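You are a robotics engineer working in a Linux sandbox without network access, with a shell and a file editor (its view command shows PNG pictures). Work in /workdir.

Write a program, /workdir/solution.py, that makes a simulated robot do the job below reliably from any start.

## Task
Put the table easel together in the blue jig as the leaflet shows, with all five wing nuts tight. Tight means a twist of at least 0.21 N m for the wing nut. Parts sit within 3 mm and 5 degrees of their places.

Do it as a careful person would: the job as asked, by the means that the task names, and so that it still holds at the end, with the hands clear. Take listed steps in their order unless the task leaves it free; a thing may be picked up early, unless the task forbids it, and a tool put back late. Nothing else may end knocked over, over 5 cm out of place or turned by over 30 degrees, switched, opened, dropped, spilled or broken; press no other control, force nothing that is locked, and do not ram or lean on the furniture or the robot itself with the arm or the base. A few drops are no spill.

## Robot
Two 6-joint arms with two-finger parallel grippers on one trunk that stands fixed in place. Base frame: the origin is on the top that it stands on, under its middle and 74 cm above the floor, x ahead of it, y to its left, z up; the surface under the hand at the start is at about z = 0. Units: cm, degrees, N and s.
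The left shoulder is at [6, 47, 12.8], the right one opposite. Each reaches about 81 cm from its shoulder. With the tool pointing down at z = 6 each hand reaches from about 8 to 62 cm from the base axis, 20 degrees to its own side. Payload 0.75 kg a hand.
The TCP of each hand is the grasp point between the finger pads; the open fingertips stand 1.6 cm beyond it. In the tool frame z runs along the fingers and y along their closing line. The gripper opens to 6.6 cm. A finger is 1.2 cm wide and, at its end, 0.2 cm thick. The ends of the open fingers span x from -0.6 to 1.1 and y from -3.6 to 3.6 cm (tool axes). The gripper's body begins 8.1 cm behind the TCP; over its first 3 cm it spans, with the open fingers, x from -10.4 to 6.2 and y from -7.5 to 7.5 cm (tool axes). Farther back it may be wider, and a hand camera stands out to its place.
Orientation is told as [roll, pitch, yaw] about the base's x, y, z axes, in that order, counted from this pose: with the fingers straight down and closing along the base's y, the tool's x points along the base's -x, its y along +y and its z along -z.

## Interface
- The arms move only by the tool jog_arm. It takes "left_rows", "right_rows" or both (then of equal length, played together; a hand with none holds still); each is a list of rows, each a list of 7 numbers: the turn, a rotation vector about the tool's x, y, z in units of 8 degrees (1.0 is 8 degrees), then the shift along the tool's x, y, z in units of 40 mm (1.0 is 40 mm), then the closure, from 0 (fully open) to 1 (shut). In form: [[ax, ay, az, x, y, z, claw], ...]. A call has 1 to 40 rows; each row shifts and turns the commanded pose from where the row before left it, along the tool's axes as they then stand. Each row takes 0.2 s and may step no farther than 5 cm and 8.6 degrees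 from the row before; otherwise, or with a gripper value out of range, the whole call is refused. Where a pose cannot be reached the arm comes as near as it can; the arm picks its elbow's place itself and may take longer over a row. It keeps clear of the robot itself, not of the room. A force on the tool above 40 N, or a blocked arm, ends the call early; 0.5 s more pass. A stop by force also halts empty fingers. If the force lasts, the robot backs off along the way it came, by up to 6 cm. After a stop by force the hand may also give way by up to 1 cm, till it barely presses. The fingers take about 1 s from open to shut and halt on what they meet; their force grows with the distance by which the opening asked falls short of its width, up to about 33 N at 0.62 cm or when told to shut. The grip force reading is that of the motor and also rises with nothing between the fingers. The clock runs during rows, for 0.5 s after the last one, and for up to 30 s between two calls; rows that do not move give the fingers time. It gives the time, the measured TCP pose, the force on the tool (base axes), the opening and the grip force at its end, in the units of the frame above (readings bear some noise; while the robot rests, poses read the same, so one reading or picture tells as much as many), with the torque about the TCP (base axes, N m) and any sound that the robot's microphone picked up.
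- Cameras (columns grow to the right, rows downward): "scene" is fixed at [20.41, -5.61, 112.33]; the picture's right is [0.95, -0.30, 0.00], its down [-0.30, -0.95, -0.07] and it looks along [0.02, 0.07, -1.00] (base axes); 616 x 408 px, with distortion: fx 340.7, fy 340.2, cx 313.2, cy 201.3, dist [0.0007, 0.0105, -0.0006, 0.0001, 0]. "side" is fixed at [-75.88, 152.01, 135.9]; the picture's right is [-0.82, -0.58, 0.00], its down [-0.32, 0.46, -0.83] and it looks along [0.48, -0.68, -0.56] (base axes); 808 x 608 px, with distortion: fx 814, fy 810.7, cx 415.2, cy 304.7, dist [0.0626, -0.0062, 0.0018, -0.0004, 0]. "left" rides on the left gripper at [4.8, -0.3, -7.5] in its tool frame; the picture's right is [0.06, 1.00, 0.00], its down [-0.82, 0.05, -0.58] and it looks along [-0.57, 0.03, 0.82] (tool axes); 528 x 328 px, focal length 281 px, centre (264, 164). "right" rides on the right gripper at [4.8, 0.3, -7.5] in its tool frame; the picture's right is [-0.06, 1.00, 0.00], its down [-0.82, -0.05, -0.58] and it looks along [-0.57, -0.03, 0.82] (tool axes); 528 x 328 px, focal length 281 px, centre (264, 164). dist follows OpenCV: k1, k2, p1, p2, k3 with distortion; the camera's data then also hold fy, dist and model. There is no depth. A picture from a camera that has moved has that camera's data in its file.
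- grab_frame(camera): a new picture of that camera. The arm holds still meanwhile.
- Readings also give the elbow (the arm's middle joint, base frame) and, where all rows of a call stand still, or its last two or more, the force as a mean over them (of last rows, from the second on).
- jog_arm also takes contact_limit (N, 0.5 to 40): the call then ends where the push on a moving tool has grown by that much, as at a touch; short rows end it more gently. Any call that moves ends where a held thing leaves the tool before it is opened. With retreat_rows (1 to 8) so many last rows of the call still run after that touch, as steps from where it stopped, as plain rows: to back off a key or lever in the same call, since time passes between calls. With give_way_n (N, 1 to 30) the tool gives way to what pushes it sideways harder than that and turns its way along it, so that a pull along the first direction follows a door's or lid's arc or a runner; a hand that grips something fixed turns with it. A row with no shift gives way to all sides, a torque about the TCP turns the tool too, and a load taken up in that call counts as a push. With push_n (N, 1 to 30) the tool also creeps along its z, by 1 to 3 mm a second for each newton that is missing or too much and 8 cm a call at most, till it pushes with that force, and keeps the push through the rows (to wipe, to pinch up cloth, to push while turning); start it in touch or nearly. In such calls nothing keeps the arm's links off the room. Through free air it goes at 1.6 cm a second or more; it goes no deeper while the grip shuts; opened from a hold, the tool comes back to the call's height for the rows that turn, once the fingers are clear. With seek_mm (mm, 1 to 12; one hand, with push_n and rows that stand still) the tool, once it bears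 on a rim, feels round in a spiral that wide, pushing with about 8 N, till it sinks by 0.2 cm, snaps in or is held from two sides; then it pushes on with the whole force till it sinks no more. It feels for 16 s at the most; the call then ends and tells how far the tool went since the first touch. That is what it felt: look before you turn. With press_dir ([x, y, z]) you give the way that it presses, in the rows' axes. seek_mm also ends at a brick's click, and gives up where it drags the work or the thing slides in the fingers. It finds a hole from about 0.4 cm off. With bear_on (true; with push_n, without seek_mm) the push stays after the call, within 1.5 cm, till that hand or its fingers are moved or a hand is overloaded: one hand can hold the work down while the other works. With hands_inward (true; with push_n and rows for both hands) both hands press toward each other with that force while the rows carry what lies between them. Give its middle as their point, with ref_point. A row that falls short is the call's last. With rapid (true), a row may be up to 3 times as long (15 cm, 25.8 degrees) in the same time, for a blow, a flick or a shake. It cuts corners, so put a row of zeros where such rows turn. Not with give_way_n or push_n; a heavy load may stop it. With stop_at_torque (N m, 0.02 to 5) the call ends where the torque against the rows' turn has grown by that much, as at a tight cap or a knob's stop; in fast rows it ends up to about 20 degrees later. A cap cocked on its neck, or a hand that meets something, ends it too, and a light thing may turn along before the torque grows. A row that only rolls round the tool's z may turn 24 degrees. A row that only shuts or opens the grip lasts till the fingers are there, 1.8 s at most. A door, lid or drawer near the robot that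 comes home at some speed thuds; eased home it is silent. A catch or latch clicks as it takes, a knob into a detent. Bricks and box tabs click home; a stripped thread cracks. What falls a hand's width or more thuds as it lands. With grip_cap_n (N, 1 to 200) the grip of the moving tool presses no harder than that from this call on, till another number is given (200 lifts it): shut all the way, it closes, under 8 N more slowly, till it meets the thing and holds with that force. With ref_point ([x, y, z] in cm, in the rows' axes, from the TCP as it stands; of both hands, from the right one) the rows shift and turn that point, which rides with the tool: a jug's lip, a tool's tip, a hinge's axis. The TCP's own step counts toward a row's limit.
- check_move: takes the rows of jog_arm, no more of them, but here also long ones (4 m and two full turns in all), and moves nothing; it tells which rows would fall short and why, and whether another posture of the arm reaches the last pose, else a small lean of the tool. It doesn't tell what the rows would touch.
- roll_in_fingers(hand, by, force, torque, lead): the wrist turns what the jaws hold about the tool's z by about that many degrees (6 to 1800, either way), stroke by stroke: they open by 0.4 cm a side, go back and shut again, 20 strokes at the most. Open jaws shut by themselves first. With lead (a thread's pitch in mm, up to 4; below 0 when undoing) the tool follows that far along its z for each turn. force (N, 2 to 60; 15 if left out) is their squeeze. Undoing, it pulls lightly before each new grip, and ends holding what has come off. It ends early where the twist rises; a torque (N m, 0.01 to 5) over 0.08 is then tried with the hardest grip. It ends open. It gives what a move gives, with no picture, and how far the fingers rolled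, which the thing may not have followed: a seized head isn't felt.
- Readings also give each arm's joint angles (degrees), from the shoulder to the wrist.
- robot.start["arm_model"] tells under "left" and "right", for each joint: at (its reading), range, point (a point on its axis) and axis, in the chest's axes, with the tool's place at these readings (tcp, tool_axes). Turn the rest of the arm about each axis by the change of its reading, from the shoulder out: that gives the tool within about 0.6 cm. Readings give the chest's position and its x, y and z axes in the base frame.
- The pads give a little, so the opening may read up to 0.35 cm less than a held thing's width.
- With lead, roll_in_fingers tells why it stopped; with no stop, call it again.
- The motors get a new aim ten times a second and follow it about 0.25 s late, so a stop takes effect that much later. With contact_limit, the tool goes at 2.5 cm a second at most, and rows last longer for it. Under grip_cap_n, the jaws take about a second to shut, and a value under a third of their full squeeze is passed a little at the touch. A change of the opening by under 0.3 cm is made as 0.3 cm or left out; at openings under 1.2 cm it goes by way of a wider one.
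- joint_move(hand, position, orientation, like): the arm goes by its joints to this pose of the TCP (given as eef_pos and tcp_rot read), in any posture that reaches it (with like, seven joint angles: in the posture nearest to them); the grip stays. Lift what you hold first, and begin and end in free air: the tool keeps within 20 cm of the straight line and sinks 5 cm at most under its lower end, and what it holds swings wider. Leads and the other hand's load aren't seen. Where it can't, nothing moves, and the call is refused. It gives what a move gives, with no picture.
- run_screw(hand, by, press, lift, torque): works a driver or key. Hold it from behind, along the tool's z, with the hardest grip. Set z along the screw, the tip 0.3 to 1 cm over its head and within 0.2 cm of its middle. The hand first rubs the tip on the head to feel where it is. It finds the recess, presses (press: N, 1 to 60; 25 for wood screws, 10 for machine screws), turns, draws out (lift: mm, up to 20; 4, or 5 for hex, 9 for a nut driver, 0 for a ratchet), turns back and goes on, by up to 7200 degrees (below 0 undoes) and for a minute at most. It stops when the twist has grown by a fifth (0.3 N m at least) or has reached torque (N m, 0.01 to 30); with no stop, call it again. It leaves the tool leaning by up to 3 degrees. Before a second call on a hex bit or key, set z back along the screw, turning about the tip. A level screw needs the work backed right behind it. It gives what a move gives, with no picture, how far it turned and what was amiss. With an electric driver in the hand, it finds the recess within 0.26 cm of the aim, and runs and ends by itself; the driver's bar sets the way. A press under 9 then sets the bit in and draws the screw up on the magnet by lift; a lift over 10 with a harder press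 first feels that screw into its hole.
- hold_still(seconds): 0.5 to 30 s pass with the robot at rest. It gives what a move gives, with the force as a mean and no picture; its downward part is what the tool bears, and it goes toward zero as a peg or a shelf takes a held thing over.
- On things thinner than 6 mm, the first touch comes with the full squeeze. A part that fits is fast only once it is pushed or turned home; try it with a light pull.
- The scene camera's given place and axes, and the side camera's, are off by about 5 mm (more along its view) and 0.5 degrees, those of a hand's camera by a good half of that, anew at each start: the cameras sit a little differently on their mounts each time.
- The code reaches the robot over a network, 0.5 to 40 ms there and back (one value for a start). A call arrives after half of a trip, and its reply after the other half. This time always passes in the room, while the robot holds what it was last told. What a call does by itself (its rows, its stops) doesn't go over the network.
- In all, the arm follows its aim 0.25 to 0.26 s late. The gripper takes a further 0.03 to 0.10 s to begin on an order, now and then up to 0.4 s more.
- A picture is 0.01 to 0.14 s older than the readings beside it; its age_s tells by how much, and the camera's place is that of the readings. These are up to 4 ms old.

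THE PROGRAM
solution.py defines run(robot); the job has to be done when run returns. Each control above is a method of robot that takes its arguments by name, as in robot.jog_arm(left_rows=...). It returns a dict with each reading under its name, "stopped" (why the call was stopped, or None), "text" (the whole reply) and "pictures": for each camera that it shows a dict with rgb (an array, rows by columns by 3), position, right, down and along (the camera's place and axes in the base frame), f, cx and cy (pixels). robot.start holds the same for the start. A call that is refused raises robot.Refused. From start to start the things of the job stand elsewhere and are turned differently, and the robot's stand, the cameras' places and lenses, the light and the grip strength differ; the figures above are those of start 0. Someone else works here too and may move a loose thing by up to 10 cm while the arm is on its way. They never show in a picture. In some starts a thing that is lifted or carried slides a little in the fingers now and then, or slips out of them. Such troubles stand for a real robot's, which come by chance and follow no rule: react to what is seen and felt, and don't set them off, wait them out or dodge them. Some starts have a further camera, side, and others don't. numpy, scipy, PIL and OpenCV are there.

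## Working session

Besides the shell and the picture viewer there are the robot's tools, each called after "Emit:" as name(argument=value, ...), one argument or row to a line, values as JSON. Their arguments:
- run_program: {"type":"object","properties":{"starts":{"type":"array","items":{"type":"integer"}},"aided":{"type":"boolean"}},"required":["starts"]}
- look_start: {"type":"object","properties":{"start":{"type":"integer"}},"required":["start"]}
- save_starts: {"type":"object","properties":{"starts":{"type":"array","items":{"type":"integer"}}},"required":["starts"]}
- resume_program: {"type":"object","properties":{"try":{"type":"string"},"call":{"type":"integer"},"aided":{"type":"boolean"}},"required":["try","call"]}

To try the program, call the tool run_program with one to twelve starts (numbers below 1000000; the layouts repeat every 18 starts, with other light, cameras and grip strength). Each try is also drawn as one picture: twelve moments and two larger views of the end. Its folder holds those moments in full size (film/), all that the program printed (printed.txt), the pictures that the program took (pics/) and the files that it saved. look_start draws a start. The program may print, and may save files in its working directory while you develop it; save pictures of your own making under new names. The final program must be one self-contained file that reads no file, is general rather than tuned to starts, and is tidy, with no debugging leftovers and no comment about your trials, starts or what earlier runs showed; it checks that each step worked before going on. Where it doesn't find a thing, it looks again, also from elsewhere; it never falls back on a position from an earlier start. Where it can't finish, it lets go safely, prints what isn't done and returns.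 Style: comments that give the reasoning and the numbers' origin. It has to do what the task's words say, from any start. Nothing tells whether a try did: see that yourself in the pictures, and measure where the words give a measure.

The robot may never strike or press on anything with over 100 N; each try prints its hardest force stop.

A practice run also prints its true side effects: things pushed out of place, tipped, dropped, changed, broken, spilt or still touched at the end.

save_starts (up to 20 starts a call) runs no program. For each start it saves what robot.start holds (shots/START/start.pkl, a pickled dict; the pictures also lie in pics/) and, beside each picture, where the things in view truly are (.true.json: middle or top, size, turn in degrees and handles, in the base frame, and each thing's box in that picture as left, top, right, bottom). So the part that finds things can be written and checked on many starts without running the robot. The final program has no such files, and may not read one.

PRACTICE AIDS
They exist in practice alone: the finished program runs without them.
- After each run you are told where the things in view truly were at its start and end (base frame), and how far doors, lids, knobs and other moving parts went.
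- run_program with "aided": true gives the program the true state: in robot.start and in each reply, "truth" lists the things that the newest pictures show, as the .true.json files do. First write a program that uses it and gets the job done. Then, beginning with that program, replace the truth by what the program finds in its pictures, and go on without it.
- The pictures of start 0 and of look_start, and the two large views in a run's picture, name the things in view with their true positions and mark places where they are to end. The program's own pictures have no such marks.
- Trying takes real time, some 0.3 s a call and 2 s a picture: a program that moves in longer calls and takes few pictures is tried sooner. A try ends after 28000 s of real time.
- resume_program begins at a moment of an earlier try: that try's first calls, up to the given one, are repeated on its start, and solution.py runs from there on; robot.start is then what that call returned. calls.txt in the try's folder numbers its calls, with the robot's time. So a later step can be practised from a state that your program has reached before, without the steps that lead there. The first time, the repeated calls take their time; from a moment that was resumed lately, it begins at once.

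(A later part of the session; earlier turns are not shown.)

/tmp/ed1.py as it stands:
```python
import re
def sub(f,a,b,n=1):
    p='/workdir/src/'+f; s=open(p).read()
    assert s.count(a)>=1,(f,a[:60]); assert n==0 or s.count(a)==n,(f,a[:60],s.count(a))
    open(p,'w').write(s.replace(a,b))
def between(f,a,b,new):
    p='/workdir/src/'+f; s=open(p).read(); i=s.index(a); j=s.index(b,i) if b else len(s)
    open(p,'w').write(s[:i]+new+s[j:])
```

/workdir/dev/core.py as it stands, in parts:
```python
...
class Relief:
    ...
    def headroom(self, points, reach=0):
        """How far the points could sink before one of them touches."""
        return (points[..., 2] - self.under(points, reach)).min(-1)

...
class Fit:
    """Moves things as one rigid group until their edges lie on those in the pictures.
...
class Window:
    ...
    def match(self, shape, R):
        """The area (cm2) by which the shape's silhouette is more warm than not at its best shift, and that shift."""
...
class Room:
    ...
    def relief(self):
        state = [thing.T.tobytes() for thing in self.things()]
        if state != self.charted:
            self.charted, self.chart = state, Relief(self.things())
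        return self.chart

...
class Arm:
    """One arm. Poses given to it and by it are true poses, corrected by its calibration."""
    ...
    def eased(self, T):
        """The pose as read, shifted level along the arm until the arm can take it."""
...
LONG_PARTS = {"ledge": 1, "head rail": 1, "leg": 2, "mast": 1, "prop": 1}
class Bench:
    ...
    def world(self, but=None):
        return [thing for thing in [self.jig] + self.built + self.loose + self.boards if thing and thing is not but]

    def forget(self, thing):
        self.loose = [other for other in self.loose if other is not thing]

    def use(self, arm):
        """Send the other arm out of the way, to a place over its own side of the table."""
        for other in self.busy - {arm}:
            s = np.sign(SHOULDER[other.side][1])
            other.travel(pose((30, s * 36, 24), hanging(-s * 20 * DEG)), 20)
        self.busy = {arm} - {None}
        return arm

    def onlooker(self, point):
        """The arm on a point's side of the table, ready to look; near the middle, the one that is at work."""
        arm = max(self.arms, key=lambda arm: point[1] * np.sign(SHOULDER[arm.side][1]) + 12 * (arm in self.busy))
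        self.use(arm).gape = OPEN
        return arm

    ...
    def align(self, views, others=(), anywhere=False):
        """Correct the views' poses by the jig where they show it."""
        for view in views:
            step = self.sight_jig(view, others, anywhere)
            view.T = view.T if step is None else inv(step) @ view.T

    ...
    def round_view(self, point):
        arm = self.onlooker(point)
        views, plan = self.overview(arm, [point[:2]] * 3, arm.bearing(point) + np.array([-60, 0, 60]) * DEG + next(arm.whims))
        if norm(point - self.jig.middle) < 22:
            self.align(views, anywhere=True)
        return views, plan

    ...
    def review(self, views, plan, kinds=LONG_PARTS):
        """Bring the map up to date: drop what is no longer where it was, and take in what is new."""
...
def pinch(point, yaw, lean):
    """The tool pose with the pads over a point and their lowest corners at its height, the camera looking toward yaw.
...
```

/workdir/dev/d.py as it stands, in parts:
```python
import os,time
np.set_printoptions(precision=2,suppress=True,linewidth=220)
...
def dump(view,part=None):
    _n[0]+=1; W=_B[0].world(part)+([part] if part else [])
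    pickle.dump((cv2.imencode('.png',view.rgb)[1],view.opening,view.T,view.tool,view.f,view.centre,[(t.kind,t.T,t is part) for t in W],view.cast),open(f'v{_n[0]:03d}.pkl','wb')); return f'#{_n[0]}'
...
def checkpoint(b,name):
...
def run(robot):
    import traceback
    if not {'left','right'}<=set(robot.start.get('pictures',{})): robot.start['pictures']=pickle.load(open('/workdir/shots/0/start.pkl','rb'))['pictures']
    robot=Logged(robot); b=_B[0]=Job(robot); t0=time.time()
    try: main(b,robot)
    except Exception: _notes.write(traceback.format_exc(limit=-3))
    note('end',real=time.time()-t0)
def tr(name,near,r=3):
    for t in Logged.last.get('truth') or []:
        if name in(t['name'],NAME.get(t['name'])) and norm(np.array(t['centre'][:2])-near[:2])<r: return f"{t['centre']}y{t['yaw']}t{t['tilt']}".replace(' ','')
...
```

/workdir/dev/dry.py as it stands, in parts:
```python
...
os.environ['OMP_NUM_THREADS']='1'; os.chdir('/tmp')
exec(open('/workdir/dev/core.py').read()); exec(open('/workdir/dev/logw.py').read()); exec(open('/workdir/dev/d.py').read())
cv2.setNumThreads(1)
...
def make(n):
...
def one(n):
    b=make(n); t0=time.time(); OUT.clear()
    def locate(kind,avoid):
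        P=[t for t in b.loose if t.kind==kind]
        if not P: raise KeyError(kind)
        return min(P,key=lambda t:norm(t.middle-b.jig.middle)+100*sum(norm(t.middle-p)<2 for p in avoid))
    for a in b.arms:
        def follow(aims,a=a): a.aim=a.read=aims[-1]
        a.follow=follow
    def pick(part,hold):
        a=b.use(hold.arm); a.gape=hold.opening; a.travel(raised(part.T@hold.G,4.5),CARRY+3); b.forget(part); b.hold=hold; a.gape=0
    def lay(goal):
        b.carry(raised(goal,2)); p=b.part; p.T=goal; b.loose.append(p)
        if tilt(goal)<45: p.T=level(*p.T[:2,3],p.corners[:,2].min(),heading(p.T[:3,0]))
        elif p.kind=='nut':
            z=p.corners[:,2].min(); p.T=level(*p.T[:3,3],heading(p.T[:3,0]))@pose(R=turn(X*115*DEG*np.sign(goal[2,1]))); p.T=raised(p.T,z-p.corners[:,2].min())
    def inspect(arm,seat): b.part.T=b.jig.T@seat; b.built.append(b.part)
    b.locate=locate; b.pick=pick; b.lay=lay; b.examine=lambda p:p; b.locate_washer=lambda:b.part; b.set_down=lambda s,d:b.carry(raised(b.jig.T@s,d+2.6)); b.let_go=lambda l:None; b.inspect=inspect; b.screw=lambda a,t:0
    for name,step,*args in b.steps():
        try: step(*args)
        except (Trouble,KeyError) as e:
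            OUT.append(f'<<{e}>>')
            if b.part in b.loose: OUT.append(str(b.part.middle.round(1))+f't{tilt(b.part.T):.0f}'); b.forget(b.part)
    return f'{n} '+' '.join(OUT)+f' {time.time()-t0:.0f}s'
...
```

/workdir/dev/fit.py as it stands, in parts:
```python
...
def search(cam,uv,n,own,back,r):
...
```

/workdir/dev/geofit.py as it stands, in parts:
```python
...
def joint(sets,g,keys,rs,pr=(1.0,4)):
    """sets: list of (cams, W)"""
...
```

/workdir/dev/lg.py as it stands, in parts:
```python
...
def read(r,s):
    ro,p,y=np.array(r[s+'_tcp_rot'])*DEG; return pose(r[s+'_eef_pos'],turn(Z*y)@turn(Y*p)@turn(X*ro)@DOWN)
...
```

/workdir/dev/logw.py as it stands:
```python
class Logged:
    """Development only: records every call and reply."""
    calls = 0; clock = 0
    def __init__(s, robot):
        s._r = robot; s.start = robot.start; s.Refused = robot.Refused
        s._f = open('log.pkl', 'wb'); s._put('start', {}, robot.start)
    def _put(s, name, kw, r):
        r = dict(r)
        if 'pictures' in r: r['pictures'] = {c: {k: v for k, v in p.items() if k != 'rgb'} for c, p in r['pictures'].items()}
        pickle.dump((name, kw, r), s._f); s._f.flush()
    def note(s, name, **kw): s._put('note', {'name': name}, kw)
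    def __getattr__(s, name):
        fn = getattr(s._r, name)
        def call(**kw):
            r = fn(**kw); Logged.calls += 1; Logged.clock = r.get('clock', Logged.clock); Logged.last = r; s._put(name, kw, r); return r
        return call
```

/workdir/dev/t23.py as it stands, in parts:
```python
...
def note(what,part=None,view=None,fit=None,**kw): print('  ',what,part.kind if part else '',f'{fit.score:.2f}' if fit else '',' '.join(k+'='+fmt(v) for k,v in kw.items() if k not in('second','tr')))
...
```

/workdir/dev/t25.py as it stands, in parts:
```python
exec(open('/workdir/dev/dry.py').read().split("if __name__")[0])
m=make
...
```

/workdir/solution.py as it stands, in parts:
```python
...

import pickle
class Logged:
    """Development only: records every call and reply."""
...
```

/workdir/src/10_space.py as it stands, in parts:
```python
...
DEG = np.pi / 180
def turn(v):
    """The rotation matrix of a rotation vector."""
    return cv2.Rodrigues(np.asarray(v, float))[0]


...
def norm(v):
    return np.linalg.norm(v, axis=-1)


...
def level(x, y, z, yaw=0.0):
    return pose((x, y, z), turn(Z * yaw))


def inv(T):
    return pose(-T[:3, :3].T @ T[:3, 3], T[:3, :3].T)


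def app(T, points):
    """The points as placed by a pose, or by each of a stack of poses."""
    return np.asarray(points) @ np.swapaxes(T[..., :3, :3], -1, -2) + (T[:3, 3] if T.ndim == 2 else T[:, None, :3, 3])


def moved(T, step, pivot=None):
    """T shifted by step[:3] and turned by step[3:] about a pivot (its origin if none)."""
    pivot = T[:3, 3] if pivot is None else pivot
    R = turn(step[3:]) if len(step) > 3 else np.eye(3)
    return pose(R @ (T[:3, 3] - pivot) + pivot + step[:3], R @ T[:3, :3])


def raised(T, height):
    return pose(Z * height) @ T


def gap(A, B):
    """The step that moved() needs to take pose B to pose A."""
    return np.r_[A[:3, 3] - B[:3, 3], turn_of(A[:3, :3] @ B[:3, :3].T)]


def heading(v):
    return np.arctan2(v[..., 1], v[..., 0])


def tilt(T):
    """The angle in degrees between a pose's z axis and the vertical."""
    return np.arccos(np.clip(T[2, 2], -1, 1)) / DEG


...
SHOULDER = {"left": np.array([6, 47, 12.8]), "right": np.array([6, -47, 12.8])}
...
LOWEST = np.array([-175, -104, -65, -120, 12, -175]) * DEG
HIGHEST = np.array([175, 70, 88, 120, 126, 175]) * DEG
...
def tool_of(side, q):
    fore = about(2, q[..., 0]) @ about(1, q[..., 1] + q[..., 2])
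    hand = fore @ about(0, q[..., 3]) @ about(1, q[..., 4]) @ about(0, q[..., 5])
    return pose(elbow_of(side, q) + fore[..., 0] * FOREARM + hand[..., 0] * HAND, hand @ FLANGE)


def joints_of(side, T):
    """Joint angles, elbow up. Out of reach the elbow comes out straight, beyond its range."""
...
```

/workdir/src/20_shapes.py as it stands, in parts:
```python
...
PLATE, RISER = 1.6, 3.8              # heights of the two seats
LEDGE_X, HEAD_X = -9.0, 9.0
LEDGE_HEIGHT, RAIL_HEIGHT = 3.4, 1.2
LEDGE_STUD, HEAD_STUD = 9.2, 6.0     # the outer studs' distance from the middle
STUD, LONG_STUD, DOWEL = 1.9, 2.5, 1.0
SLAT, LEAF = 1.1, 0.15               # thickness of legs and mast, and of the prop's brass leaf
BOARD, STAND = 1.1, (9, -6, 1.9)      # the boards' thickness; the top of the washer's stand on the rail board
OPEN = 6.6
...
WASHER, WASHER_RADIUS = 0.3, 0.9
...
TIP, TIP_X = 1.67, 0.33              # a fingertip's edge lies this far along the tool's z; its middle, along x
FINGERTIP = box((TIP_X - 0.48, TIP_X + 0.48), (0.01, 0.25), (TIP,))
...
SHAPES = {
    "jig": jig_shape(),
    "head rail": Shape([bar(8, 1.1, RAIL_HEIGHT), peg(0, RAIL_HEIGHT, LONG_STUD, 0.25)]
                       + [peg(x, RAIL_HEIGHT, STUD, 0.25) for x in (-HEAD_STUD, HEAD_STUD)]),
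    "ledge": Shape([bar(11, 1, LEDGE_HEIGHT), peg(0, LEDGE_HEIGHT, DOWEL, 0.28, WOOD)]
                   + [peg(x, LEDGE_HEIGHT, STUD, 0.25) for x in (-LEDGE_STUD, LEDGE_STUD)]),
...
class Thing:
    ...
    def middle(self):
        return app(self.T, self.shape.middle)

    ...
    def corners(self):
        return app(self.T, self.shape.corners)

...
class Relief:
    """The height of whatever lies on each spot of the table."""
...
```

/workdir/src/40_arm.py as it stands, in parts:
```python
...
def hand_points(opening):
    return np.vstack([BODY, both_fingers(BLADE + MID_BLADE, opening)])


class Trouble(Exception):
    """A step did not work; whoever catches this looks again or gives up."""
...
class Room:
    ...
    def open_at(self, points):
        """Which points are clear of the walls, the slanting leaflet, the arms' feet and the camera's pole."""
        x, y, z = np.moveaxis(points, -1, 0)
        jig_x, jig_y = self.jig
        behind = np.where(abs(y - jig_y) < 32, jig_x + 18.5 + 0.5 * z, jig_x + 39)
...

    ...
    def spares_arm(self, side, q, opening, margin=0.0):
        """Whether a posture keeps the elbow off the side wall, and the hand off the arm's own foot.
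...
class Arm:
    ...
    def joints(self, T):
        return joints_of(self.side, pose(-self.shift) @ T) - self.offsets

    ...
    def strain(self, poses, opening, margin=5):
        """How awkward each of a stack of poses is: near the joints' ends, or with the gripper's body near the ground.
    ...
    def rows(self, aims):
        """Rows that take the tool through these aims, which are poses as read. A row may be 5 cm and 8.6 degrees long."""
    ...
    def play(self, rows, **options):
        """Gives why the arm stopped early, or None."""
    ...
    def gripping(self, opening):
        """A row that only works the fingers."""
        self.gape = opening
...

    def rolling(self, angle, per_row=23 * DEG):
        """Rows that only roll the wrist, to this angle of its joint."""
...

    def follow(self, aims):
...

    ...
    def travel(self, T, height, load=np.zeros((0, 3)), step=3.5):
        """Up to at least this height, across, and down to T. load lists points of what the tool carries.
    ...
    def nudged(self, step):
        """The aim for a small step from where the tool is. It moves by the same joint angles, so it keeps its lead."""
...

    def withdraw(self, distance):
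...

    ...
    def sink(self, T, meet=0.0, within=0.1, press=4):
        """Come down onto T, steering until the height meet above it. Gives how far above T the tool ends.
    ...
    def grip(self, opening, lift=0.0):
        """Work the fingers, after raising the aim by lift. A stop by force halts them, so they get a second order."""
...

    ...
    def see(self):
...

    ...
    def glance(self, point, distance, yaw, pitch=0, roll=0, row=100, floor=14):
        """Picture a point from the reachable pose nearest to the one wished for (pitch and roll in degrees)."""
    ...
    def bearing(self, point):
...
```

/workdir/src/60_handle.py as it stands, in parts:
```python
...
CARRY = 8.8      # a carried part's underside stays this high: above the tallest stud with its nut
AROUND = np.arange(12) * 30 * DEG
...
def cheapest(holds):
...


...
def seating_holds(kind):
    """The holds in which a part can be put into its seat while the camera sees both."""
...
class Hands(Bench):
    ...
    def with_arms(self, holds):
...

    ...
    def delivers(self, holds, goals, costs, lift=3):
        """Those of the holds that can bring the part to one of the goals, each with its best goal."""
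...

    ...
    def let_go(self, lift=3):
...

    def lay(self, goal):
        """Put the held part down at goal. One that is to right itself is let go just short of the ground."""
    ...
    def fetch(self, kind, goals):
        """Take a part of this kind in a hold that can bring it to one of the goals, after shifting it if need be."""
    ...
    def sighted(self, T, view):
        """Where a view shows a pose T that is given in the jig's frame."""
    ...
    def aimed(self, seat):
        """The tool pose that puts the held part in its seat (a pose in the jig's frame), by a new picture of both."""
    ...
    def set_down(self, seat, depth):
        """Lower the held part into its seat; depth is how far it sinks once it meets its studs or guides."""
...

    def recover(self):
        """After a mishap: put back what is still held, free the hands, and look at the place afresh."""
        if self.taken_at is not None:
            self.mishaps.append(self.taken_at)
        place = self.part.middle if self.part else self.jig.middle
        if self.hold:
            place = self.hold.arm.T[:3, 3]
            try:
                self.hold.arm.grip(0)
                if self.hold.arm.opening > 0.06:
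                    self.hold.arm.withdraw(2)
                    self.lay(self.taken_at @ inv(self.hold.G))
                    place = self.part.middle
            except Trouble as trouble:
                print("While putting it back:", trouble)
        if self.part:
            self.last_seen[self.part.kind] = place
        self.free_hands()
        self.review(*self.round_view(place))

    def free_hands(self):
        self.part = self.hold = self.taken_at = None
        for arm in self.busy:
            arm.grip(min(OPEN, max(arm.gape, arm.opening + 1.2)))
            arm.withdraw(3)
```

```bash
cd /workdir; cat > src/70_job.py <<'E'

# ------------------------------------------------------------------ the job

# The wrist works a nut between these angles of its joint. With the fingers as a
# fork round the wings, 45 degrees of such a stroke are play, which leaves half a turn.
STROKE = -60 * DEG, 165 * DEG
FORK, PAST_WINGS = 1.5, 4.4      # openings: just wider than a nut's body, and clear of its wing tips
TIGHT = 0.4                      # N m as read: the 0.21 asked, plus the wrist's friction and as much again as margin
ENTERS, TRAVEL = 0.2, 0.6        # a nut sinks this far over its stud before the thread takes, and then has this far to go
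TRIES, MISHAPS = 7, 18           # how often one step is tried, and how many mishaps the whole job may have


class Job(Hands):
    def __init__(self, robot):
        super().__init__(robot)
        self.begun = set()       # the studs on which a nut has been let go
        self.troubles = 0

    def stud(self, kind, side):
        """The foot of a rail's peg: side is 1 for the left one, 0 for the middle one and -1 for the right one."""
        rail = next(thing for thing in self.built if thing.kind == kind)
        spacing, height = (LEDGE_STUD, LEDGE_HEIGHT) if kind == "ledge" else (HEAD_STUD, RAIL_HEIGHT)
        return app(rail.T, (side * spacing * np.sign(rail.T[:3, 0] @ self.jig.T[:3, 1]), 0, height))

    # -------------------------------------------------------------- checking

    def measure(self, arm, kind, seat):
        """The part at or near a seat (a pose in the jig's frame), measured against the jig from two sides; or None."""
        part, long, views = Thing(kind, self.jig.T @ seat), kind in LONG_PARTS, []
        self.use(arm).gape, whim = OPEN, next(arm.whims) * (self.troubles > 0)
        self.loose.append(part)
        try:
            for s in (-1, 1):
                point = app(part.T, part.shape.middle + X * s * 0.6 * part.shape.radius * long)
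                views.append(arm.glance(point, 20, arm.bearing(point) + s * 35 * DEG + whim, 10, row=80) if long else
                             arm.glance(point, 16, arm.bearing(point) + s * 45 * DEG + whim, -12, row=130, floor=12))
        finally:
            self.forget(part)
        self.align(views, [part])
        # A nut may stand at any turn and anywhere up its stud.
        starts = [level(0, 0, z, yaw) for z in (0, TRAVEL / 2, TRAVEL) for yaw in AROUND / 2] if kind == "nut" else [np.eye(4)]
        doubt = (0.2, 0.2, 0.3, 1, 2, 1) if long else (0.06, 0.06, 0.2, 2, 2, 10 if kind == "nut" else 0.1)
        parts = [Thing(kind, self.jig.T @ seat @ start) for start in starts]
        scores = [Fit([(view, part) for view in views], self.world(), doubt, (10, 6, 4, 3, 2, 2)[not long:]).score for part in parts]
        part = parts[np.argmax(scores)]
        note("measured", part, views[0], score=max(scores), gap=gap(part.T, self.jig.T @ seat), second=dump(views[1]), tr=tr(part.kind, part.middle))
        return part if max(scores) > (0.5 if kind == "nut" else 0.4) else None

    def inspect(self, arm, kind, seat):
        """Count the part just let go as built if it is in its seat: the 3 mm allowed, and 1 mm for the measuring."""
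        part = self.measure(arm, kind, seat)
        T, length = self.jig.T @ seat, SHAPES[kind].corners[:, 0]
        ends = np.outer([length.min(), length.max()], X) * (kind in LONG_PARTS)
        if not part or norm(app(part.T, ends) - app(T, ends)).max() > (0.4 if kind in LONG_PARTS else 0.33):
            self.loose += [part] if part and kind in LONG_PARTS else []
            raise Trouble(f"the {kind} is not in its seat")
        self.loose = [thing for thing in self.loose if norm(thing.middle - part.middle) > 2]
        self.built.append(part if kind == "nut" else Thing(kind, T))
        self.part = self.taken_at = None

    # -------------------------------------------------------------- laying in

    def build(self, kind, goals, depth):
        self.fetch(kind, goals)
        arm, seat = self.hold.arm, inv(self.jig.T) @ self.hold.goal
        # The fingers may reach below a washer; it then drops the rest of the way down its stud.
        drop = max(0, 0.1 - app(self.hold.G, FINGERTIP)[:, 2].min()) if kind == "washer" else 0
        self.set_down(raised(seat, drop), depth - drop)
        self.let_go(4)
        self.inspect(arm, kind, seat)

    def rail(self, kind):
        x, z = (LEDGE_X, PLATE) if kind == "ledge" else (HEAD_X, RISER)
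        self.build(kind, [self.jig.T @ level(x, 0, z, s * 90 * DEG) for s in (1, -1)], 0.9)

    def slat(self, kind, side):
        head, foot, below = self.stud("head rail", side), self.stud("ledge", side), SLAT * (kind == "prop")
        self.build(kind, [raised(level(*head, heading(head - foot)), below)], (STUD if side else LONG_STUD) - below)

    def washer(self):
        point = self.stud("head rail", 0) + Z * (SLAT + LEAF)
        self.build("washer", [level(*point, yaw) for yaw in np.arange(24) * 15 * DEG], LONG_STUD - SLAT - LEAF)

    # -------------------------------------------------------------- screwing

    def twist(self, arm):
        """The torque with which the tool's turning is resisted."""
        return -arm.torque @ arm.T[:3, 2]

    def stroke(self, arm, angle, first=(), per_row=23 * DEG):
        """After the rows that come first, turn the nut on to this angle of the wrist. Gives whether it got tight."""
        posture = joints_of(arm.side, arm.aim)
        if not arm.play([*first, *arm.rolling(angle, per_row)], stop_at_torque=0.15) and self.twist(arm) < 0.15:
            return False
        # A stop drops the aim's lead, which holds the soft joints up. With that restored, the rest goes slowly.
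        arm.follow([tool_of(arm.side, np.r_[posture[:5], joints_of(arm.side, arm.aim)[5]])])
        for _ in range(8):
            angle = joints_of(arm.side, arm.aim)[5] + 6 * DEG
            if self.twist(arm) > TIGHT or angle > HIGHEST[5] - 2 * DEG:
                break
            arm.play(arm.rolling(angle, 3.1 * DEG) + arm.gripping(arm.gape))
        return self.twist(arm) > TIGHT

    def fork_height(self, T):
        """How high above a nut's seat the fingertips work: beside its body to the end, and higher if they sweep aslant."""
        return 0.27 + 0.022 * (180 - tilt(T))

    def screw(self, arm, place):
        """Start the thread of the nut that is gripped on its stud, then run it tight with the TCP kept at place."""
        self.hold = None
        try:
            self.stroke(arm, min(STROKE[1], joints_of(arm.side, arm.aim)[5] + 200 * DEG), per_row=12 * DEG)
            # The fingers open before the press is taken off, so that they never pull the rail out of the jig.
            rise = arm.pressed + place[2] - arm.T[2, 3]
            arm.play(arm.gripping(FORK) + arm.rows([arm.nudged(Z * rise)]))
            # The pitch is 1 mm, so 20 strokes make a centimetre.
            for k in range(round(20 * TRAVEL) + 7):
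                arm.play(arm.gripping(PAST_WINGS) + arm.rolling(STROKE[0]))
                # The nut pushes the soft arm about, so only a reading with open fingers tells where it is aimed.
                off = place - arm.T[:3, 3]
                if k % 3 == 0: note("stroke", k=k, off=off, F=arm.force, tr=tr("wing nut", place))
                if norm(off[:2]) > 0.8:
                    raise Trouble("the hand has drifted off the nut")
                steer = arm.rows([moved(arm.aim, 0.5 * off / max(1, norm(off) / 0.3))])
                if self.stroke(arm, STROKE[1], steer + arm.gripping(FORK)):
                    note("tight", k=k, M=self.twist(arm), off=place - arm.T[:3, 3], op=arm.opening)
                    return
            raise Trouble("the nut does not get tight")
        finally:
            arm.grip(PAST_WINGS)
            arm.withdraw(4)

    def set_on(self, goals):
        """Fetch a nut and set it on its stud. Gives the arm and the TCP's place for screwing."""
        self.fetch("nut", goals)
        arm = self.hold.arm
        self.set_down(inv(self.jig.T) @ self.hold.goal, ENTERS)
        # The wrist's axis is to pass through the wings wherever the nut sits between the pads.
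        nut, tips = arm.T @ inv(self.hold.G), app(arm.T, (0, 0, TIP))
        across = (nut[:3, 3] - app(arm.T, (0, 0, TIP - 1))) * (1, 1, 0)
        return arm, arm.T[:3, 3] + across + Z * (nut[2, 3] - TRAVEL + self.fork_height(arm.T) - tips[2])

    def regain(self, nut, goals):
        """Grip a nut that is on its stud already. Gives the arm and the TCP's place for screwing."""
        hold = cheapest(self.delivers(self.with_arms(seating_holds("nut")), np.array(goals), 0, 2.5))
        if not hold:
            raise Trouble("no hand reaches the nut's seat")
        arm, T, self.part = self.use(hold.arm), hold.goal @ hold.G, nut
        T = inv(self.jig.T) @ raised(T, self.fork_height(T) - TRAVEL)
        arm.gape = PAST_WINGS
        arm.travel(raised(self.jig.T @ T, 3.5), CARRY + 3)
        T = self.sighted(T, arm.see())
        if arm.sink(T, 1.7) > 0.4:
            arm.withdraw(3)
            raise Trouble("the fingers do not get down beside the nut")
        # The fork takes the wings along; half its play back, they stand square to the pads.
        arm.play(arm.rolling(STROKE[0]) + arm.gripping(FORK))
        self.stroke(arm, STROKE[0] + 110 * DEG)
        arm.play(arm.rolling(joints_of(arm.side, arm.read)[5] - 22 * DEG) + arm.gripping(0))
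        arm.pressed = 0.3
        arm.follow([arm.nudged(-Z * arm.pressed)])
        return arm, T[:3, 3]

    def nut(self, rail, side):
        stack = SLAT if side else SLAT + LEAF + WASHER
        seat = inv(self.jig.T) @ level(*self.stud(rail, side) + Z * stack)
        there = (rail, side) in self.begun and self.measure(self.onlooker(app(self.jig.T, seat[:3, 3])), "nut", seat)
        goals = [self.jig.T @ seat @ level(0, 0, TRAVEL, yaw) for yaw in np.arange(24) * 15 * DEG]
        arm, place = self.regain(there, goals) if there else self.set_on(goals)
        self.begun.add((rail, side))
        self.part.T, self.taken_at = self.jig.T @ seat, None
        self.screw(arm, place)
        self.inspect(arm, "nut", seat)

    # -------------------------------------------------------------- all in all

    def steps(self):
        """Getting to know the bench, then the leaflet's steps in their order."""
        return [("calibrating the right arm", self.calibrate, self.right),
                ("looking over the right side", self.survey, self.right, "rail board", ("ledge", "head rail")),
                ("calibrating the left arm", self.calibrate, self.left),
                ("looking over the left side", self.survey, self.left, "leg board", ("leg", "mast", "prop")),
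                ("the ledge", self.rail, "ledge"), ("the head rail", self.rail, "head rail"),
                ("the right leg", self.slat, "leg", -1), ("the left leg", self.slat, "leg", 1),
                ("the mast", self.slat, "mast", 0), ("the prop", self.slat, "prop", 0), ("the washer", self.washer),
                ("the ledge's right nut", self.nut, "ledge", -1), ("the head rail's right nut", self.nut, "head rail", -1),
                ("the middle nut", self.nut, "head rail", 0), ("the ledge's left nut", self.nut, "ledge", 1),
                ("the head rail's left nut", self.nut, "head rail", 1)]

    def attempt(self, name, step, *arguments):
        """Do a step, and after a mishap look again and do it anew. Gives whether it is done."""
        for attempt in range(TRIES):
            try:
                if attempt and step not in (self.calibrate, self.survey):
                    self.recover()
                step(*arguments)
                return True
            except Trouble as trouble:
                note("TROUBLE", step=name, why=str(trouble)[:110])
                print(f"Trouble with {name}: {trouble}.")
                self.troubles += 1
                if self.troubles > MISHAPS:
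                    break
        return False

    def stand_clear(self):
        """Put down what is held, and take both hands away from the work."""
        for action in (self.put_back, self.free_hands, lambda: self.use(None)):
            try:
                action()
            except Trouble as trouble:
                print(f"Trouble while standing clear: {trouble}.")


def run(robot):
    job = Job(robot)
    left = job.steps()
    try:
        while left and job.attempt(*left[0]):
            left.pop(0)
    finally:
        job.stand_clear()
        print("Not done: " + ", ".join(step[0] for step in left) + "." if left else "The easel is together, with all five nuts tight.")
E
cat > /tmp/e2.py <<'E'
exec(open('/tmp/ed1.py').read())
sub('20_shapes.py','SLAT, LEAF = 1.1, 0.15 ','SLAT, LEAF = 1.1, 0.3  ')
between('60_handle.py','    def recover(self):','    def free_hands','''    def put_back(self):
        """Lay what is still in the fingers back where it was taken. Gives where it may be found."""
        arm = self.hold and self.hold.arm
        if arm:
            self.part.T = arm.T @ inv(self.hold.G)
            arm.grip(0)
            if arm.opening > 0.06:
                arm.withdraw(2)
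                self.lay(self.taken_at @ inv(self.hold.G))
        return (self.part or self.jig).middle

    def recover(self):
        """After a mishap: put back what is still held, free the hands, and look at the place afresh."""
        if self.taken_at is not None:
            self.mishaps.append(self.taken_at)
        try:
            place = self.put_back()
        except Trouble as trouble:
            print(f"Trouble while putting it back: {trouble}.")
            place = self.hold.arm.T[:3, 3] if self.hold else self.part.middle
        if self.part:
            self.last_seen[self.part.kind] = place
        self.free_hands()
        self.review(*self.round_view(place))

''')
E
python /tmp/e2.py; python dev/build.py core; sed -n 1,25p dev/t27.py | cut -c1-220
```

```text
"""in-hand estimates against the truth, for model variants"""
from vw import *
import re,lg,core
def cases(kind,runs):
    for run in runs:
        L=open('/workdir/runs/'+run.replace('_','_start')+'/notes.txt').read().split('\n'); want={}
        for l in L:
            m=re.match(r'\[(\d+)\|\d+s\] held '+kind+r' [\d./]+ #(\d+).*G=(\S+)',l)
            if m: want.setdefault(int(m.group(1)),(int(m.group(2)),np.array(m.group(3).split(','),float)))
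        if not want: continue
        jig=None
        for k,n,kw,r in lg.calls(run):
            for t in r.get('truth') or []:
                if t['name']=='easel jig' and t['centre'][2]<5: jig=t
            if k in want:
                c=[t for t in r.get('truth') or [] if NAME.get(t['name'])==kind]
                if c and jig: yield run,want[k][0],want[k][1],c,jig
            if k>max(want): break
def bar(hl,hw,h,c): return Solid(box((-hl,hl),(-hw,hw),(c,h-c))+box((-hl,hl),(c-hw,hw-c),(0,h)),WOOD)
def variant(kind,c):
    old=ORIG[kind]
    if c==0: return old
    b=old.solids[0].corners.max(0); s=bar(b[0],b[1],b[2],c); s.edges[:,12]=(s.edges[:,6:9]*s.edges[:,9:12]).sum(1)>.7
    return Shape([s]+old.solids[1:])
ORIG=dict(SHAPES)
```

```bash
cd /workdir; cat > /tmp/e3.py <<'E'
exec(open('/tmp/ed1.py').read())
between('60_handle.py','    def put_back(self):','    def free_hands','''    def put_back(self):
        """Lay what is still in the fingers back where it was taken or, failing that, on what is under it."""
        for back in (True, False):
            if not self.hold:
                return
            arm, part = self.hold.arm, self.part
            part.T = arm.T @ inv(self.hold.G)
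            try:
                arm.grip(0)
                if arm.opening < 0.06:
                    return
                arm.withdraw(2)
                self.lay(self.taken_at @ inv(self.hold.G) if back else raised(part.T, -self.room.relief.headroom(part.corners)))
            except Trouble as trouble:
                print(f"Trouble with putting the {part.kind} back: {trouble}.")

    def recover(self):
        """After a mishap: put back what is still held, free the hands, and look at the place afresh."""
        if self.taken_at is not None:
            self.mishaps.append(self.taken_at)
        self.put_back()
        place = (self.part or self.jig).middle
        if self.part:
            self.last_seen[self.part.kind] = place
        self.free_hands()
        self.review(*self.round_view(place))

''')
f='70_job.py'
sub(f,'steer = arm.rows([moved(arm.aim, 0.5 * off / max(1, norm(off) / 0.3))])','steer = arm.rows([arm.eased(moved(arm.aim, 0.5 * off / max(1, norm(off) / 0.3)))])')
sub(f,'''            except Trouble as trouble:
                note("TROUBLE", step=name, why=str(trouble)[:110])''','''            except Exception as trouble:      # a picture that defeats the sums is a mishap like any other
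                note("TROUBLE", step=name, why=str(trouble)[:110] if isinstance(trouble, Trouble) else traceback.format_exc(limit=-3))''')
sub(f,'''    try:
        while left and job.attempt(*left[0]):
            left.pop(0)
    finally:
        job.stand_clear()
        print("Not done: " + ", ".join(step[0] for step in left) + "." if left else "The easel is together, with all five nuts tight.")''','''    while left and job.attempt(*left[0]):
        left.pop(0)
    job.stand_clear()
    print("Not done: " + ", ".join(step[0] for step in left) + "." if left else "The easel is together, with all five nuts tight.")''')
E
python /tmp/e3.py
cat > dev/build.py <<'E'
import sys,glob,re
parts=sorted(glob.glob('/workdir/src/*.py'))
src=''.join(open(f).read() for f in parts)
open('/workdir/dev/core.py','w').write(src)
if len(sys.argv)>1 and sys.argv[1]!='core':
    if sys.argv[1]!='final':
        src+='\n'+open('/workdir/dev/logw.py').read().replace('class Logged','import pickle\nclass Logged')
        for x in sys.argv[1:]: src+='\n'+open(f'/workdir/dev/{x}.py').read()
    else:
        src=''.join(l for l in src.splitlines(True) if not re.match(r'\s*(if .*: )?(note|dump)\(',l))
        assert not re.search(r'\b(note|dump|tr|why_route)\(|traceback',src)
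    open('/workdir/solution.py','w').write(src)
    compile(src,'solution.py','exec')
E
sed -i 's/^import os,time/import os,time,traceback/; s/^    except Exception: _notes.write/    except BaseException: _notes.write/' dev/d.py
cat > dev/e7.py <<'E'
CAP=2500
class Enough(BaseException): pass
_play=Arm.play
def _capped(s,*a,**k):
    if Logged.clock>CAP: raise Enough()
    return _play(s,*a,**k)
Arm.play=_capped
def main(b,robot): rest(b,-4)
def rest(b,first):
    n=int(os.getcwd().split('start')[-1].split('_')[0])
    if n%3==0:
        old=b.stroke; count=[0]
        def stroke(*a,**k):
            count[0]+=1
            if count[0]==(2 if n%2 else 6): raise Trouble('practice: break off')
            return old(*a,**k)
        b.stroke=stroke
    for k,(name,step,*args) in enumerate(b.steps(),-4):
        if k<first: continue
        if not b.attempt(name,step,*args):
            note('GAVE UP',step=name); b.put_back(); b.free_hands()
            if k<7 or b.troubles>MISHAPS: break
        elif k>=-1:
            keep=b.__dict__.pop('stroke',None); checkpoint(b,str(k+1))
            if keep: b.stroke=keep
    b.stand_clear()
E
python - <<'E'
s=open('/workdir/dev/dry.py').read()
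s=s.replace("def inspect(arm,seat): b.part.T","def inspect(arm,kind,seat): b.part.T").replace("in b.steps():","in b.steps()[4:]:")
open('/workdir/dev/dry.py','w').write(s)
E
python dev/build.py d e7; time python dev/dry.py | sed 's/^\([0-9]*\) .*was:/\1 was:/' | cut -c1-420; cat dev/vw.py | head -20 | cut -c1-200
```

```text
0 was:r0.1/0 (r2.4 w3.2 30>53 r32@38,-28) nut:r0.0/0 (r3.2 w3.2 30>54 r39@38,-32) nut:r0.0/0 <<no hand can take the nut as it lies>> [ 17.5 -38.3   0.5]t115 (r2.4 w3.2 0>0 r64@34,-42) (r0.2 w3.2 0>0 r115@34,-38) (r2.3 w3.2 30>53 r32@36,-34) nut:r0.3/4 (r2.5 w3.2 0>0 r74@34,-42) (r0.2 w3.2 0>0 r115@34,-38) (r2.3 w3.2 30>53 r32@36,-34) (r2.8 w1.4 0>0 r0@8,-8) nut:l0.0/0 8s
1 was:r0.1/0 (r2.5 w3.2 30>53 r32@38,-28) nut:r0.0/0 (r3.2 w3.2 30>53 r32@38,-32) nut:r0.0/0 (r2.7 w2.7 15>15 r115@26,-26) (r2.3 w3.2 30>53 r32@30,-26) nut:r0.3/4 (r0.3 w3.2 0>0 r115@34,-42) (r0.2 w3.2 0>0 r115@34,-38) (r2.3 w3.2 30>53 r32@36,-34) nut:r0.3/4 (r2.6 w3.2 0>0 r88@34,-42) (r0.2 w3.2 0>0 r115@34,-38) (r2.3 w3.2 30>53 r32@36,-34) (r2.8 w1.4 0>0 r0@8,-8) nut:l0.0/0 10s
2 was:r0.3/0 (r0.3 w3.2 0>0 r115@40,-32) (r2.3 w3.2 30>53 r32@36,-32) nut:r0.0/0 (r3.7 w3.2 46>37 r32@30,-32) nut:r0.0/0 (r0.2 w3.2 0>0 r115@34,-42) (r2.3 w3.2 30>53 r32@38,-42) nut:r0.1/0 (r2.4 w3.2 30>53 r32@44,-38) nut:r0.0/0 (r3.6 w3.2 15>15 r0@38,-46) nut:r2.0/10 6s
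3 was:r0.0/0 (r2.8 w3.2 30>53 r32@28,-30) nut:r0.0/0 (r2.5 w3.2 35>55 r25@44,-36) nut:r0.0/0 (r2.3 w3.2 30>53 r32@40,-40) nut:r0.1/0 (r0.1 w3.2 0>0 r115@36,-46) (r0.1 w3.2 0>0 r115@38,-42) (r2.3 w3.2 30>53 r32@38,-38) nut:r0.0/0 (r0.3 w3.2 0>0 r115@40,-40) (r2.3 w3.2 30>53 r32@40,-36) nut:r2.0/10 7s
4 was:r0.8/8 (r2.4 w3.2 0>0 r75@28,-26) (r2.3 w3.2 30>53 r32@32,-26) nut:r0.0/0 (r2.3 w3.2 30>53 r32@40,-36) nut:r0.0/0 (r2.9 w3.2 25>51 r39@38,-40) nut:r1.7/10 (r3.4 w3.2 25>51 r39@38,-40) nut:r0.9/7 (r0.2 w3.2 0>0 r139@38,-42) (r0.1 w3.2 0>0 r115@36,-40) (r2.9 w3.2 25>51 r39@36,-36) (r2.5 w1.4 0>0 r0@14,-2) nut:l0.4/4 7s
5 was:r0.1/0 (r2.5 w3.2 30>53 r32@32,-36) nut:r0.0/0 <<no hand can take the nut as it lies>> [ 13.4 -36.3   0.5]t115 (r2.0 w3.2 35>55 r25@36,-32) nut:r0.3/4 (r0.3 w3.2 0>0 r115@32,-42) (r0.2 w3.2 0>0 r115@34,-36) (r2.3 w3.2 30>53 r32@36,-32) nut:r0.3/4 (r0.3 w3.2 0>0 r115@38,-34) (r2.3 w3.2 30>53 r32@36,-30) (r2.8 w1.4 0>0 r0@8,-8) nut:l0.0/0 8s
6 was:r0.1/0 (r0.5 w3.2 15>15 r123@38,-28) (r2.9 w3.2 25>51 r39@34,-28) nut:r0.0/0 (r2.3 w3.2 30>53 r32@38,-34) nut:r0.0/0 (r0.3 w3.2 0>0 r122@30,-30) (r2.5 w3.2 30>53 r32@34,-30) nut:r0.3/4 (r2.6 w3.2 30>53 r32@36,-36) nut:r0.3/4 (r2.8 w3.2 30>53 r32@34,-40) (r2.9 w1.4 0>0 r0@8,-8) nut:l0.0/0 7s
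7 was:r0.0/0 (r0.3 w3.2 0>0 r115@30,-30) (r2.9 w3.2 30>53 r32@34,-30) nut:r0.0/0 (r2.4 w3.2 30>53 r32@34,-40) nut:r0.0/0 (r2.3 w3.2 30>53 r32@38,-42) nut:r0.1/0 (r2.3 w3.2 30>53 r32@40,-46) nut:r0.0/0 (r2.4 w3.2 30>53 r32@36,-46) nut:r2.0/10 6s
8 was:r0.1/0 (r0.2 w3.2 0>0 r115@32,-34) (r2.3 w3.2 30>53 r32@36,-34) nut:r0.0/0 (r2.8 w3.2 15>15 r75@26,-26) (r2.3 w3.2 30>53 r32@30,-26) nut:r0.0/0 (r3.1 w3.2 25>51 r39@38,-32) nut:r0.3/4 (r2.4 w3.2 30>53 r32@34,-42) nut:r0.3/4 (r0.3 w3.2 0>0 r118@34,-42) (r0.2 w3.2 0>0 r115@34,-38) (r2.3 w3.2 30>53 r32@36,-34) (r2.8 w1.4 0>0 r0@8,-8) nut:l0.0/0 9s
9 was:r0.0/0 (r2.6 w3.2 30>53 r32@30,-32) nut:r0.0/0 (r0.3 w3.2 0>0 r115@32,-34) (r3.1 w3.2 25>51 r39@28,-32) nut:r0.0/0 (r2.0 w3.2 35>55 r25@34,-34) nut:r0.0/0 (r0.3 w3.2 0>0 r115@34,-38) (r2.3 w3.2 30>53 r32@34,-34) nut:r0.0/0 (r0.3 w3.2 0>0 r115@34,-38) (r2.3 w3.2 30>53 r32@34,-34) nut:r0.0/0 7s
10 was:r0.0/0 (r0.3 w3.2 0>0 r115@30,-32) (r2.3 w3.2 30>53 r32@34,-32) nut:r0.0/0 <<no hand can take the nut as it lies>> [ 12.8 -34.5   0.9]t0 (r2.4 w3.2 30>53 r32@32,-38) nut:r0.0/0 (r2.4 w3.2 30>53 r32@34,-38) nut:r0.0/0 (r2.6 w3.2 30>53 r32@34,-38) nut:r0.0/0 5s
11 was:r0.1/0 (r0.1 w3.2 0>0 r115@36,-30) (r2.3 w3.2 30>53 r32@34,-26) nut:r0.0/0 (r2.3 w3.2 30>53 r32@34,-34) nut:r0.0/0 (r2.4 w3.2 30>53 r32@32,-34) nut:r0.3/4 (r4.3 w3.2 30>30 r0@8,-12) nut:r0.3/4 (r2.6 w3.2 35>52 r32@34,-38) (r2.9 w1.4 0>0 r0@8,-8) nut:l0.0/0 7s
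12 was:r0.1/0 (r3.8 w3.2 25>51 r39@38,-30) nut:r0.0/0 (r2.6 w3.2 30>53 r32@36,-32) nut:r0.0/0 (r2.4 w3.2 30>53 r32@34,-36) nut:r0.3/4 (r4.3 w3.2 46>37 r32@26,-28) nut:r0.3/4 (r2.4 w3.2 30>53 r32@38,-34) (r2.9 w1.4 0>0 r0@8,-8) nut:l0.0/0 5s
13 was:r0.5/8 (r0.2 w3.2 0>0 r119@30,-30) (r2.3 w3.2 30>53 r32@34,-30) nut:r0.0/0 (r2.5 w3.2 35>55 r25@42,-30) nut:r0.0/0 (r2.3 w3.2 30>53 r32@38,-38) nut:r1.7/10 (r2.4 w3.2 30>53 r32@34,-38) nut:r0.9/7 (r2.8 w3.2 30>53 r32@38,-42) (r2.7 w1.4 0>0 r0@14,-2) nut:l0.4/4 6s
14 was:r0.0/0 (r0.4 w3.2 0>0 r0@30,-32) nut:r0.0/0 (r0.8 w3.2 15>15 r115@8,-26) (r0.7 w3.2 0>0 r115@30,-32) (r2.3 w3.2 30>53 r32@34,-32) nut:r0.0/0 <<no hand can take the nut as it lies>> [ 18.5 -46.9   1.7]t115 (r0.4 w3.2 0>0 r115@34,-38) (r2.3 w3.2 30>53 r32@34,-34) nut:r0.0/0 (r3.7 w3.2 25>54 r39@34,-36) nut:r0.0/0 7s
15 was:r0.5/8 (r2.3 w3.2 30>53 r32@32,-26) nut:r0.0/0 (r2.4 w3.2 0>0 r62@28,-26) (r2.3 w3.2 30>53 r32@32,-26) nut:r0.0/0 (r2.4 w3.2 30>53 r32@42,-32) nut:r1.7/10 (r0.2 w3.2 0>0 r120@34,-40) (r2.9 w3.2 25>51 r39@36,-36) nut:r0.9/7 (r2.3 w3.2 0>0 r81@40,-40) (r2.9 w3.2 25>51 r39@38,-36) (r2.5 w1.4 0>0 r0@14,-2) nut:l0.4/4 7s
16 was:r0.0/0 (r1.0 w3.2 0>0 r0@32,-32) nut:r0.0/0 (r3.0 w3.2 30>53 r32@44,-36) nut:r0.0/0 (r2.7 w2.7 15>15 r115@32,-34) (r2.3 w3.2 30>53 r32@36,-34) nut:r0.1/0 (r2.4 w3.2 30>53 r32@36,-44) nut:r0.0/0 (r0.1 w3.2 0>0 r115@38,-46) (r0.1 w3.2 0>0 r115@38,-42) (r2.3 w3.2 30>53 r32@38,-38) nut:r2.0/10 8s
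17 was:r0.5/8 (r2.5 w3.2 30>53 r32@42,-32) nut:r0.0/0 nut:r0.0/0 (r2.5 w3.2 35>55 r25@28,-26) nut:r1.7/10 nut:r0.9/7 (r1.3 w3.2 0>0 r115@36,-40) (r2.9 w3.2 25>51 r39@36,-36) (r2.5 w1.4 0>0 r0@14,-2) nut:l0.4/4 5s
"""vw.py cols scale run:n[,n..][@x0,y0,x1,y1] ...   overlays of noted views (n- = no dots)"""
from off import *
def load(run,n):
    d=glob.glob(f'/workdir/runs/{run}*')[0] if '_' not in run else '/workdir/runs/'+run.replace('_','_start')
    rgb,op,T,tool,f,c,W,*cast=pickle.load(open(f'{d}/v{int(n):03d}.pkl','rb'))
    if cast: rgb=cv2.imdecode(rgb,1)
    v=View(dict(rgb=rgb,f=f,cx=c[0]+.5,cy=c[1]+.5,position=T[:3,3],right=T[:3,0],down=T[:3,1],along=T[:3,2]),op); v.place(tool,inv(tool)@T)
    v.cast=cast[0] if cast else 0
    Ws=[Thing(k,P) for k,P,_ in W]; part=[t for t,w in zip(Ws,W) if w[2]]
    return v,Ws,part[0] if part else None
if __name__=='__main__':
    cols,s=int(sys.argv[1]),float(sys.argv[2]); ims=[]
    for a in sys.argv[3:]:
        a,_,box_=a.partition('@'); run,ns=a.split(':')
        for n in ns.split(','):
            v,W,p=load(run,n.rstrip('-')); im=draw(v,[] if n[-1]=='-' else W,W,s)
            if box_: x0,y0,x1,y1=(int(float(x)*s) for x in box_.split(',')); im=im[y0:y1,x0:x1].copy()
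            cv2.putText(im,run+':'+n,(3,12),0,.45,(0,255,255)); ims.append(im)
    grid(ims,cols)
real	1m3.182s
user	2m2.462s
sys	0m1.515s
```

```bash
cd /workdir; cat > dev/t30.py <<'E'
exec(open('/workdir/dev/dry.py').read().split("def one(n)")[0])
for n,p in ((0,(17.5,-38.3)),(5,(13.4,-36.3)),(10,(12.8,-34.5)),(14,(18.5,-46.9))):
    b=make(n); part=min([t for t in b.loose if t.kind=='nut'],key=lambda t:norm(t.middle[:2]-p)); a=b.right
    out=part.middle-SHOULDER['right']; az=heading(out); g=part.corners[:,2].min(); rel=Relief(b.world(part))
    print(n,'r %.1f az %.0f wings rel %.0f axis rel %.0f ground %.1f jig'%(norm(out[:2]),az/DEG,((heading(part.T[:3,0])-az)/DEG+90)%180-90,((heading(part.T[:3,2])-az)/DEG+180)%360-180,g),b.room.jig)
    for lean in (-45,-30,-20,-10,0,10,20,30):
        s=''
        for rel_yaw in range(-180,180,10):
            T=pinch(np.r_[part.middle[:2],g],az+rel_yaw*DEG,lean); q=a.joints(T); play=np.minimum(q-LOWEST,HIGHEST-q)/DEG
            c='#'
            pts=app(T,hand_points(4.0)); o=pts[:,:2]-SHOULDER['right'][:2]; z=pts[:,2]
            foot=np.interp(z,(8,11,15.5,18),(12,8,8,0))-0.6*np.cos(5*heading(o))*(z<11)
            if play.min()<5: c=str(play.argmin())
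            elif (norm(o)<foot+.2).any(): c='f'
            elif not b.room.open_at(pts).all(): c='w'
            elif not b.room.spares_arm('right',q,4.0,.2): c='e'
            elif a.strain(T[None],4.0)[0]==np.inf: c='b'
            elif a.strain(raised(T,3)[None],4.0,2)[0]==np.inf: c='l'
            s+=c
        print('%4d'%lean,s[:9],s[9:18],s[18:27],s[27:])
E
python dev/t30.py; sed -n 1,30p dev/e8.py | cut -c1-200
```

```text
0 r 14.4 az 37 wings rel 43 axis rel 133 ground 0.0 jig [30.5 -1.6]
 -45 5555fffff ffffff222 2222fffff ffffff555
 -30 555ffffff fffffff22 222ffffff fffffff55
 -20 55fffffff fffffffff fffffffff ffffffff5
 -10 55fffffff fffffffff fffffffff ffffffff5
   0 5ffffffff fffffffff fffffffff fffffffff
  10 5ffffffff fffffff## ###ffffff fffffffff
  20 5ffffffff ffffff### ###bfffff fffffffff
  30 5222fffff ffffff#bb bbbbfffff ffffff222
5 r 13.0 az 55 wings rel -34 axis rel 56 ground 0.0 jig [30.5 -1.6]
 -45 55555ffff ffffff222 2222fffff fffff5555
 -30 555ffffff ffffff222 2222fffff fffffff55
 -20 555ffffff fffffffff fffffffff fffffff55
 -10 55fffffff fffffffff fffffffff ffffffff5
   0 5ffffffff fffffffff fffffffff fffffffff
  10 5ffffffff fffffffff flfffffff fffffffff
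  20 52fffffff fffffffff f##ffffff ffffffff2
  30 5222fffff fffffffff fbfffffff ffffff222
10 r 14.2 az 61 wings rel 13 axis rel -61 ground 0.0 jig [25.5 -6.6]
 -45 5555##fff ffffff222 2222fffff fffffb555
 -30 555ffffff fffffff22 222ffffff fffffff55
 -20 55fffffff fffffffff fffffffff ffffffff5
 -10 55fffffff fffffffff fffffffff ffffffff5
   0 5ffffffff fffffffff fffffffff fffffffff
  10 5ffffffff ffffffff# ####fffff fffffffff
  20 5ffffffff ffffffb#b b####ffff fffffffff
  30 5222fffff fffffbbbb b##b##fff ffffff222
14 r 12.5 az 0 wings rel 44 axis rel -46 ground 1.1 jig [25.5 -6.6]
 -45 5555fffff ffffff222 5222fffff ffffff555
 -30 555ffffff fffffff22 222ffffff fffffff55
 -20 555ffffff fffffffff fffffffff fffffff55
 -10 55fffffff fffffffff fffffffff ffffffff5
   0 5ffffffff fffffffff fffffffff fffffffff
  10 5ffffffff fffffffff #ffffffff fffffffff
  20 5ffffffff fffffffff #ffffffff fffffffff
  30 5222fffff fffffffff #ffffffff ffffff222
def main(b,robot):
    n=int(os.getcwd().split('start')[-1].split('_')[0]); rng=np.random.default_rng(n); a=b.right; out=[]
    a.gape=(6.6,3.6)[n%2]; a.travel(pose((30,-38,20),hanging(20*DEG)),20); t0=time.time()
    while len(out)<420 and time.time()-t0<200:
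        az=rng.uniform(-30,100)*DEG; o=np.array([np.cos(az),np.sin(az),0]); z=rng.choice([1.7,2.8,4.5,7,9,12])
        d=rng.uniform(0,2*np.pi); R=hanging(az+rng.uniform(-165,165)*DEG,np.array([np.cos(d),np.sin(d),0])*rng.choice([0,10,20,30,40])*DEG)
        A,B=(pose(SHOULDER['right']*(1,1,0)+o*r+Z*z,R) for r in (27,8))
        q=joints_of('right',np.array([A,pose(SHOULDER['right']*(1,1,0)+o*15+Z*z,R)]))
        if (q<LOWEST+3*DEG).any() or (q>HIGHEST-3*DEG).any(): continue
        keep=a.aim; rows=a.rows(a.way(a.aim,A,100)[::3]+[A,B]); a.aim=keep
        try: t=robot._r.check_move(right_rows=rows)['text']
        except robot.Refused as e: t='REF '+str(e)
        out.append((A,B,len(rows),a.gape,t))
    pickle.dump(out,open('probe.pkl','wb'))
    for x in out[:3]: note('t',n=x[2],text=x[4][:600])
```

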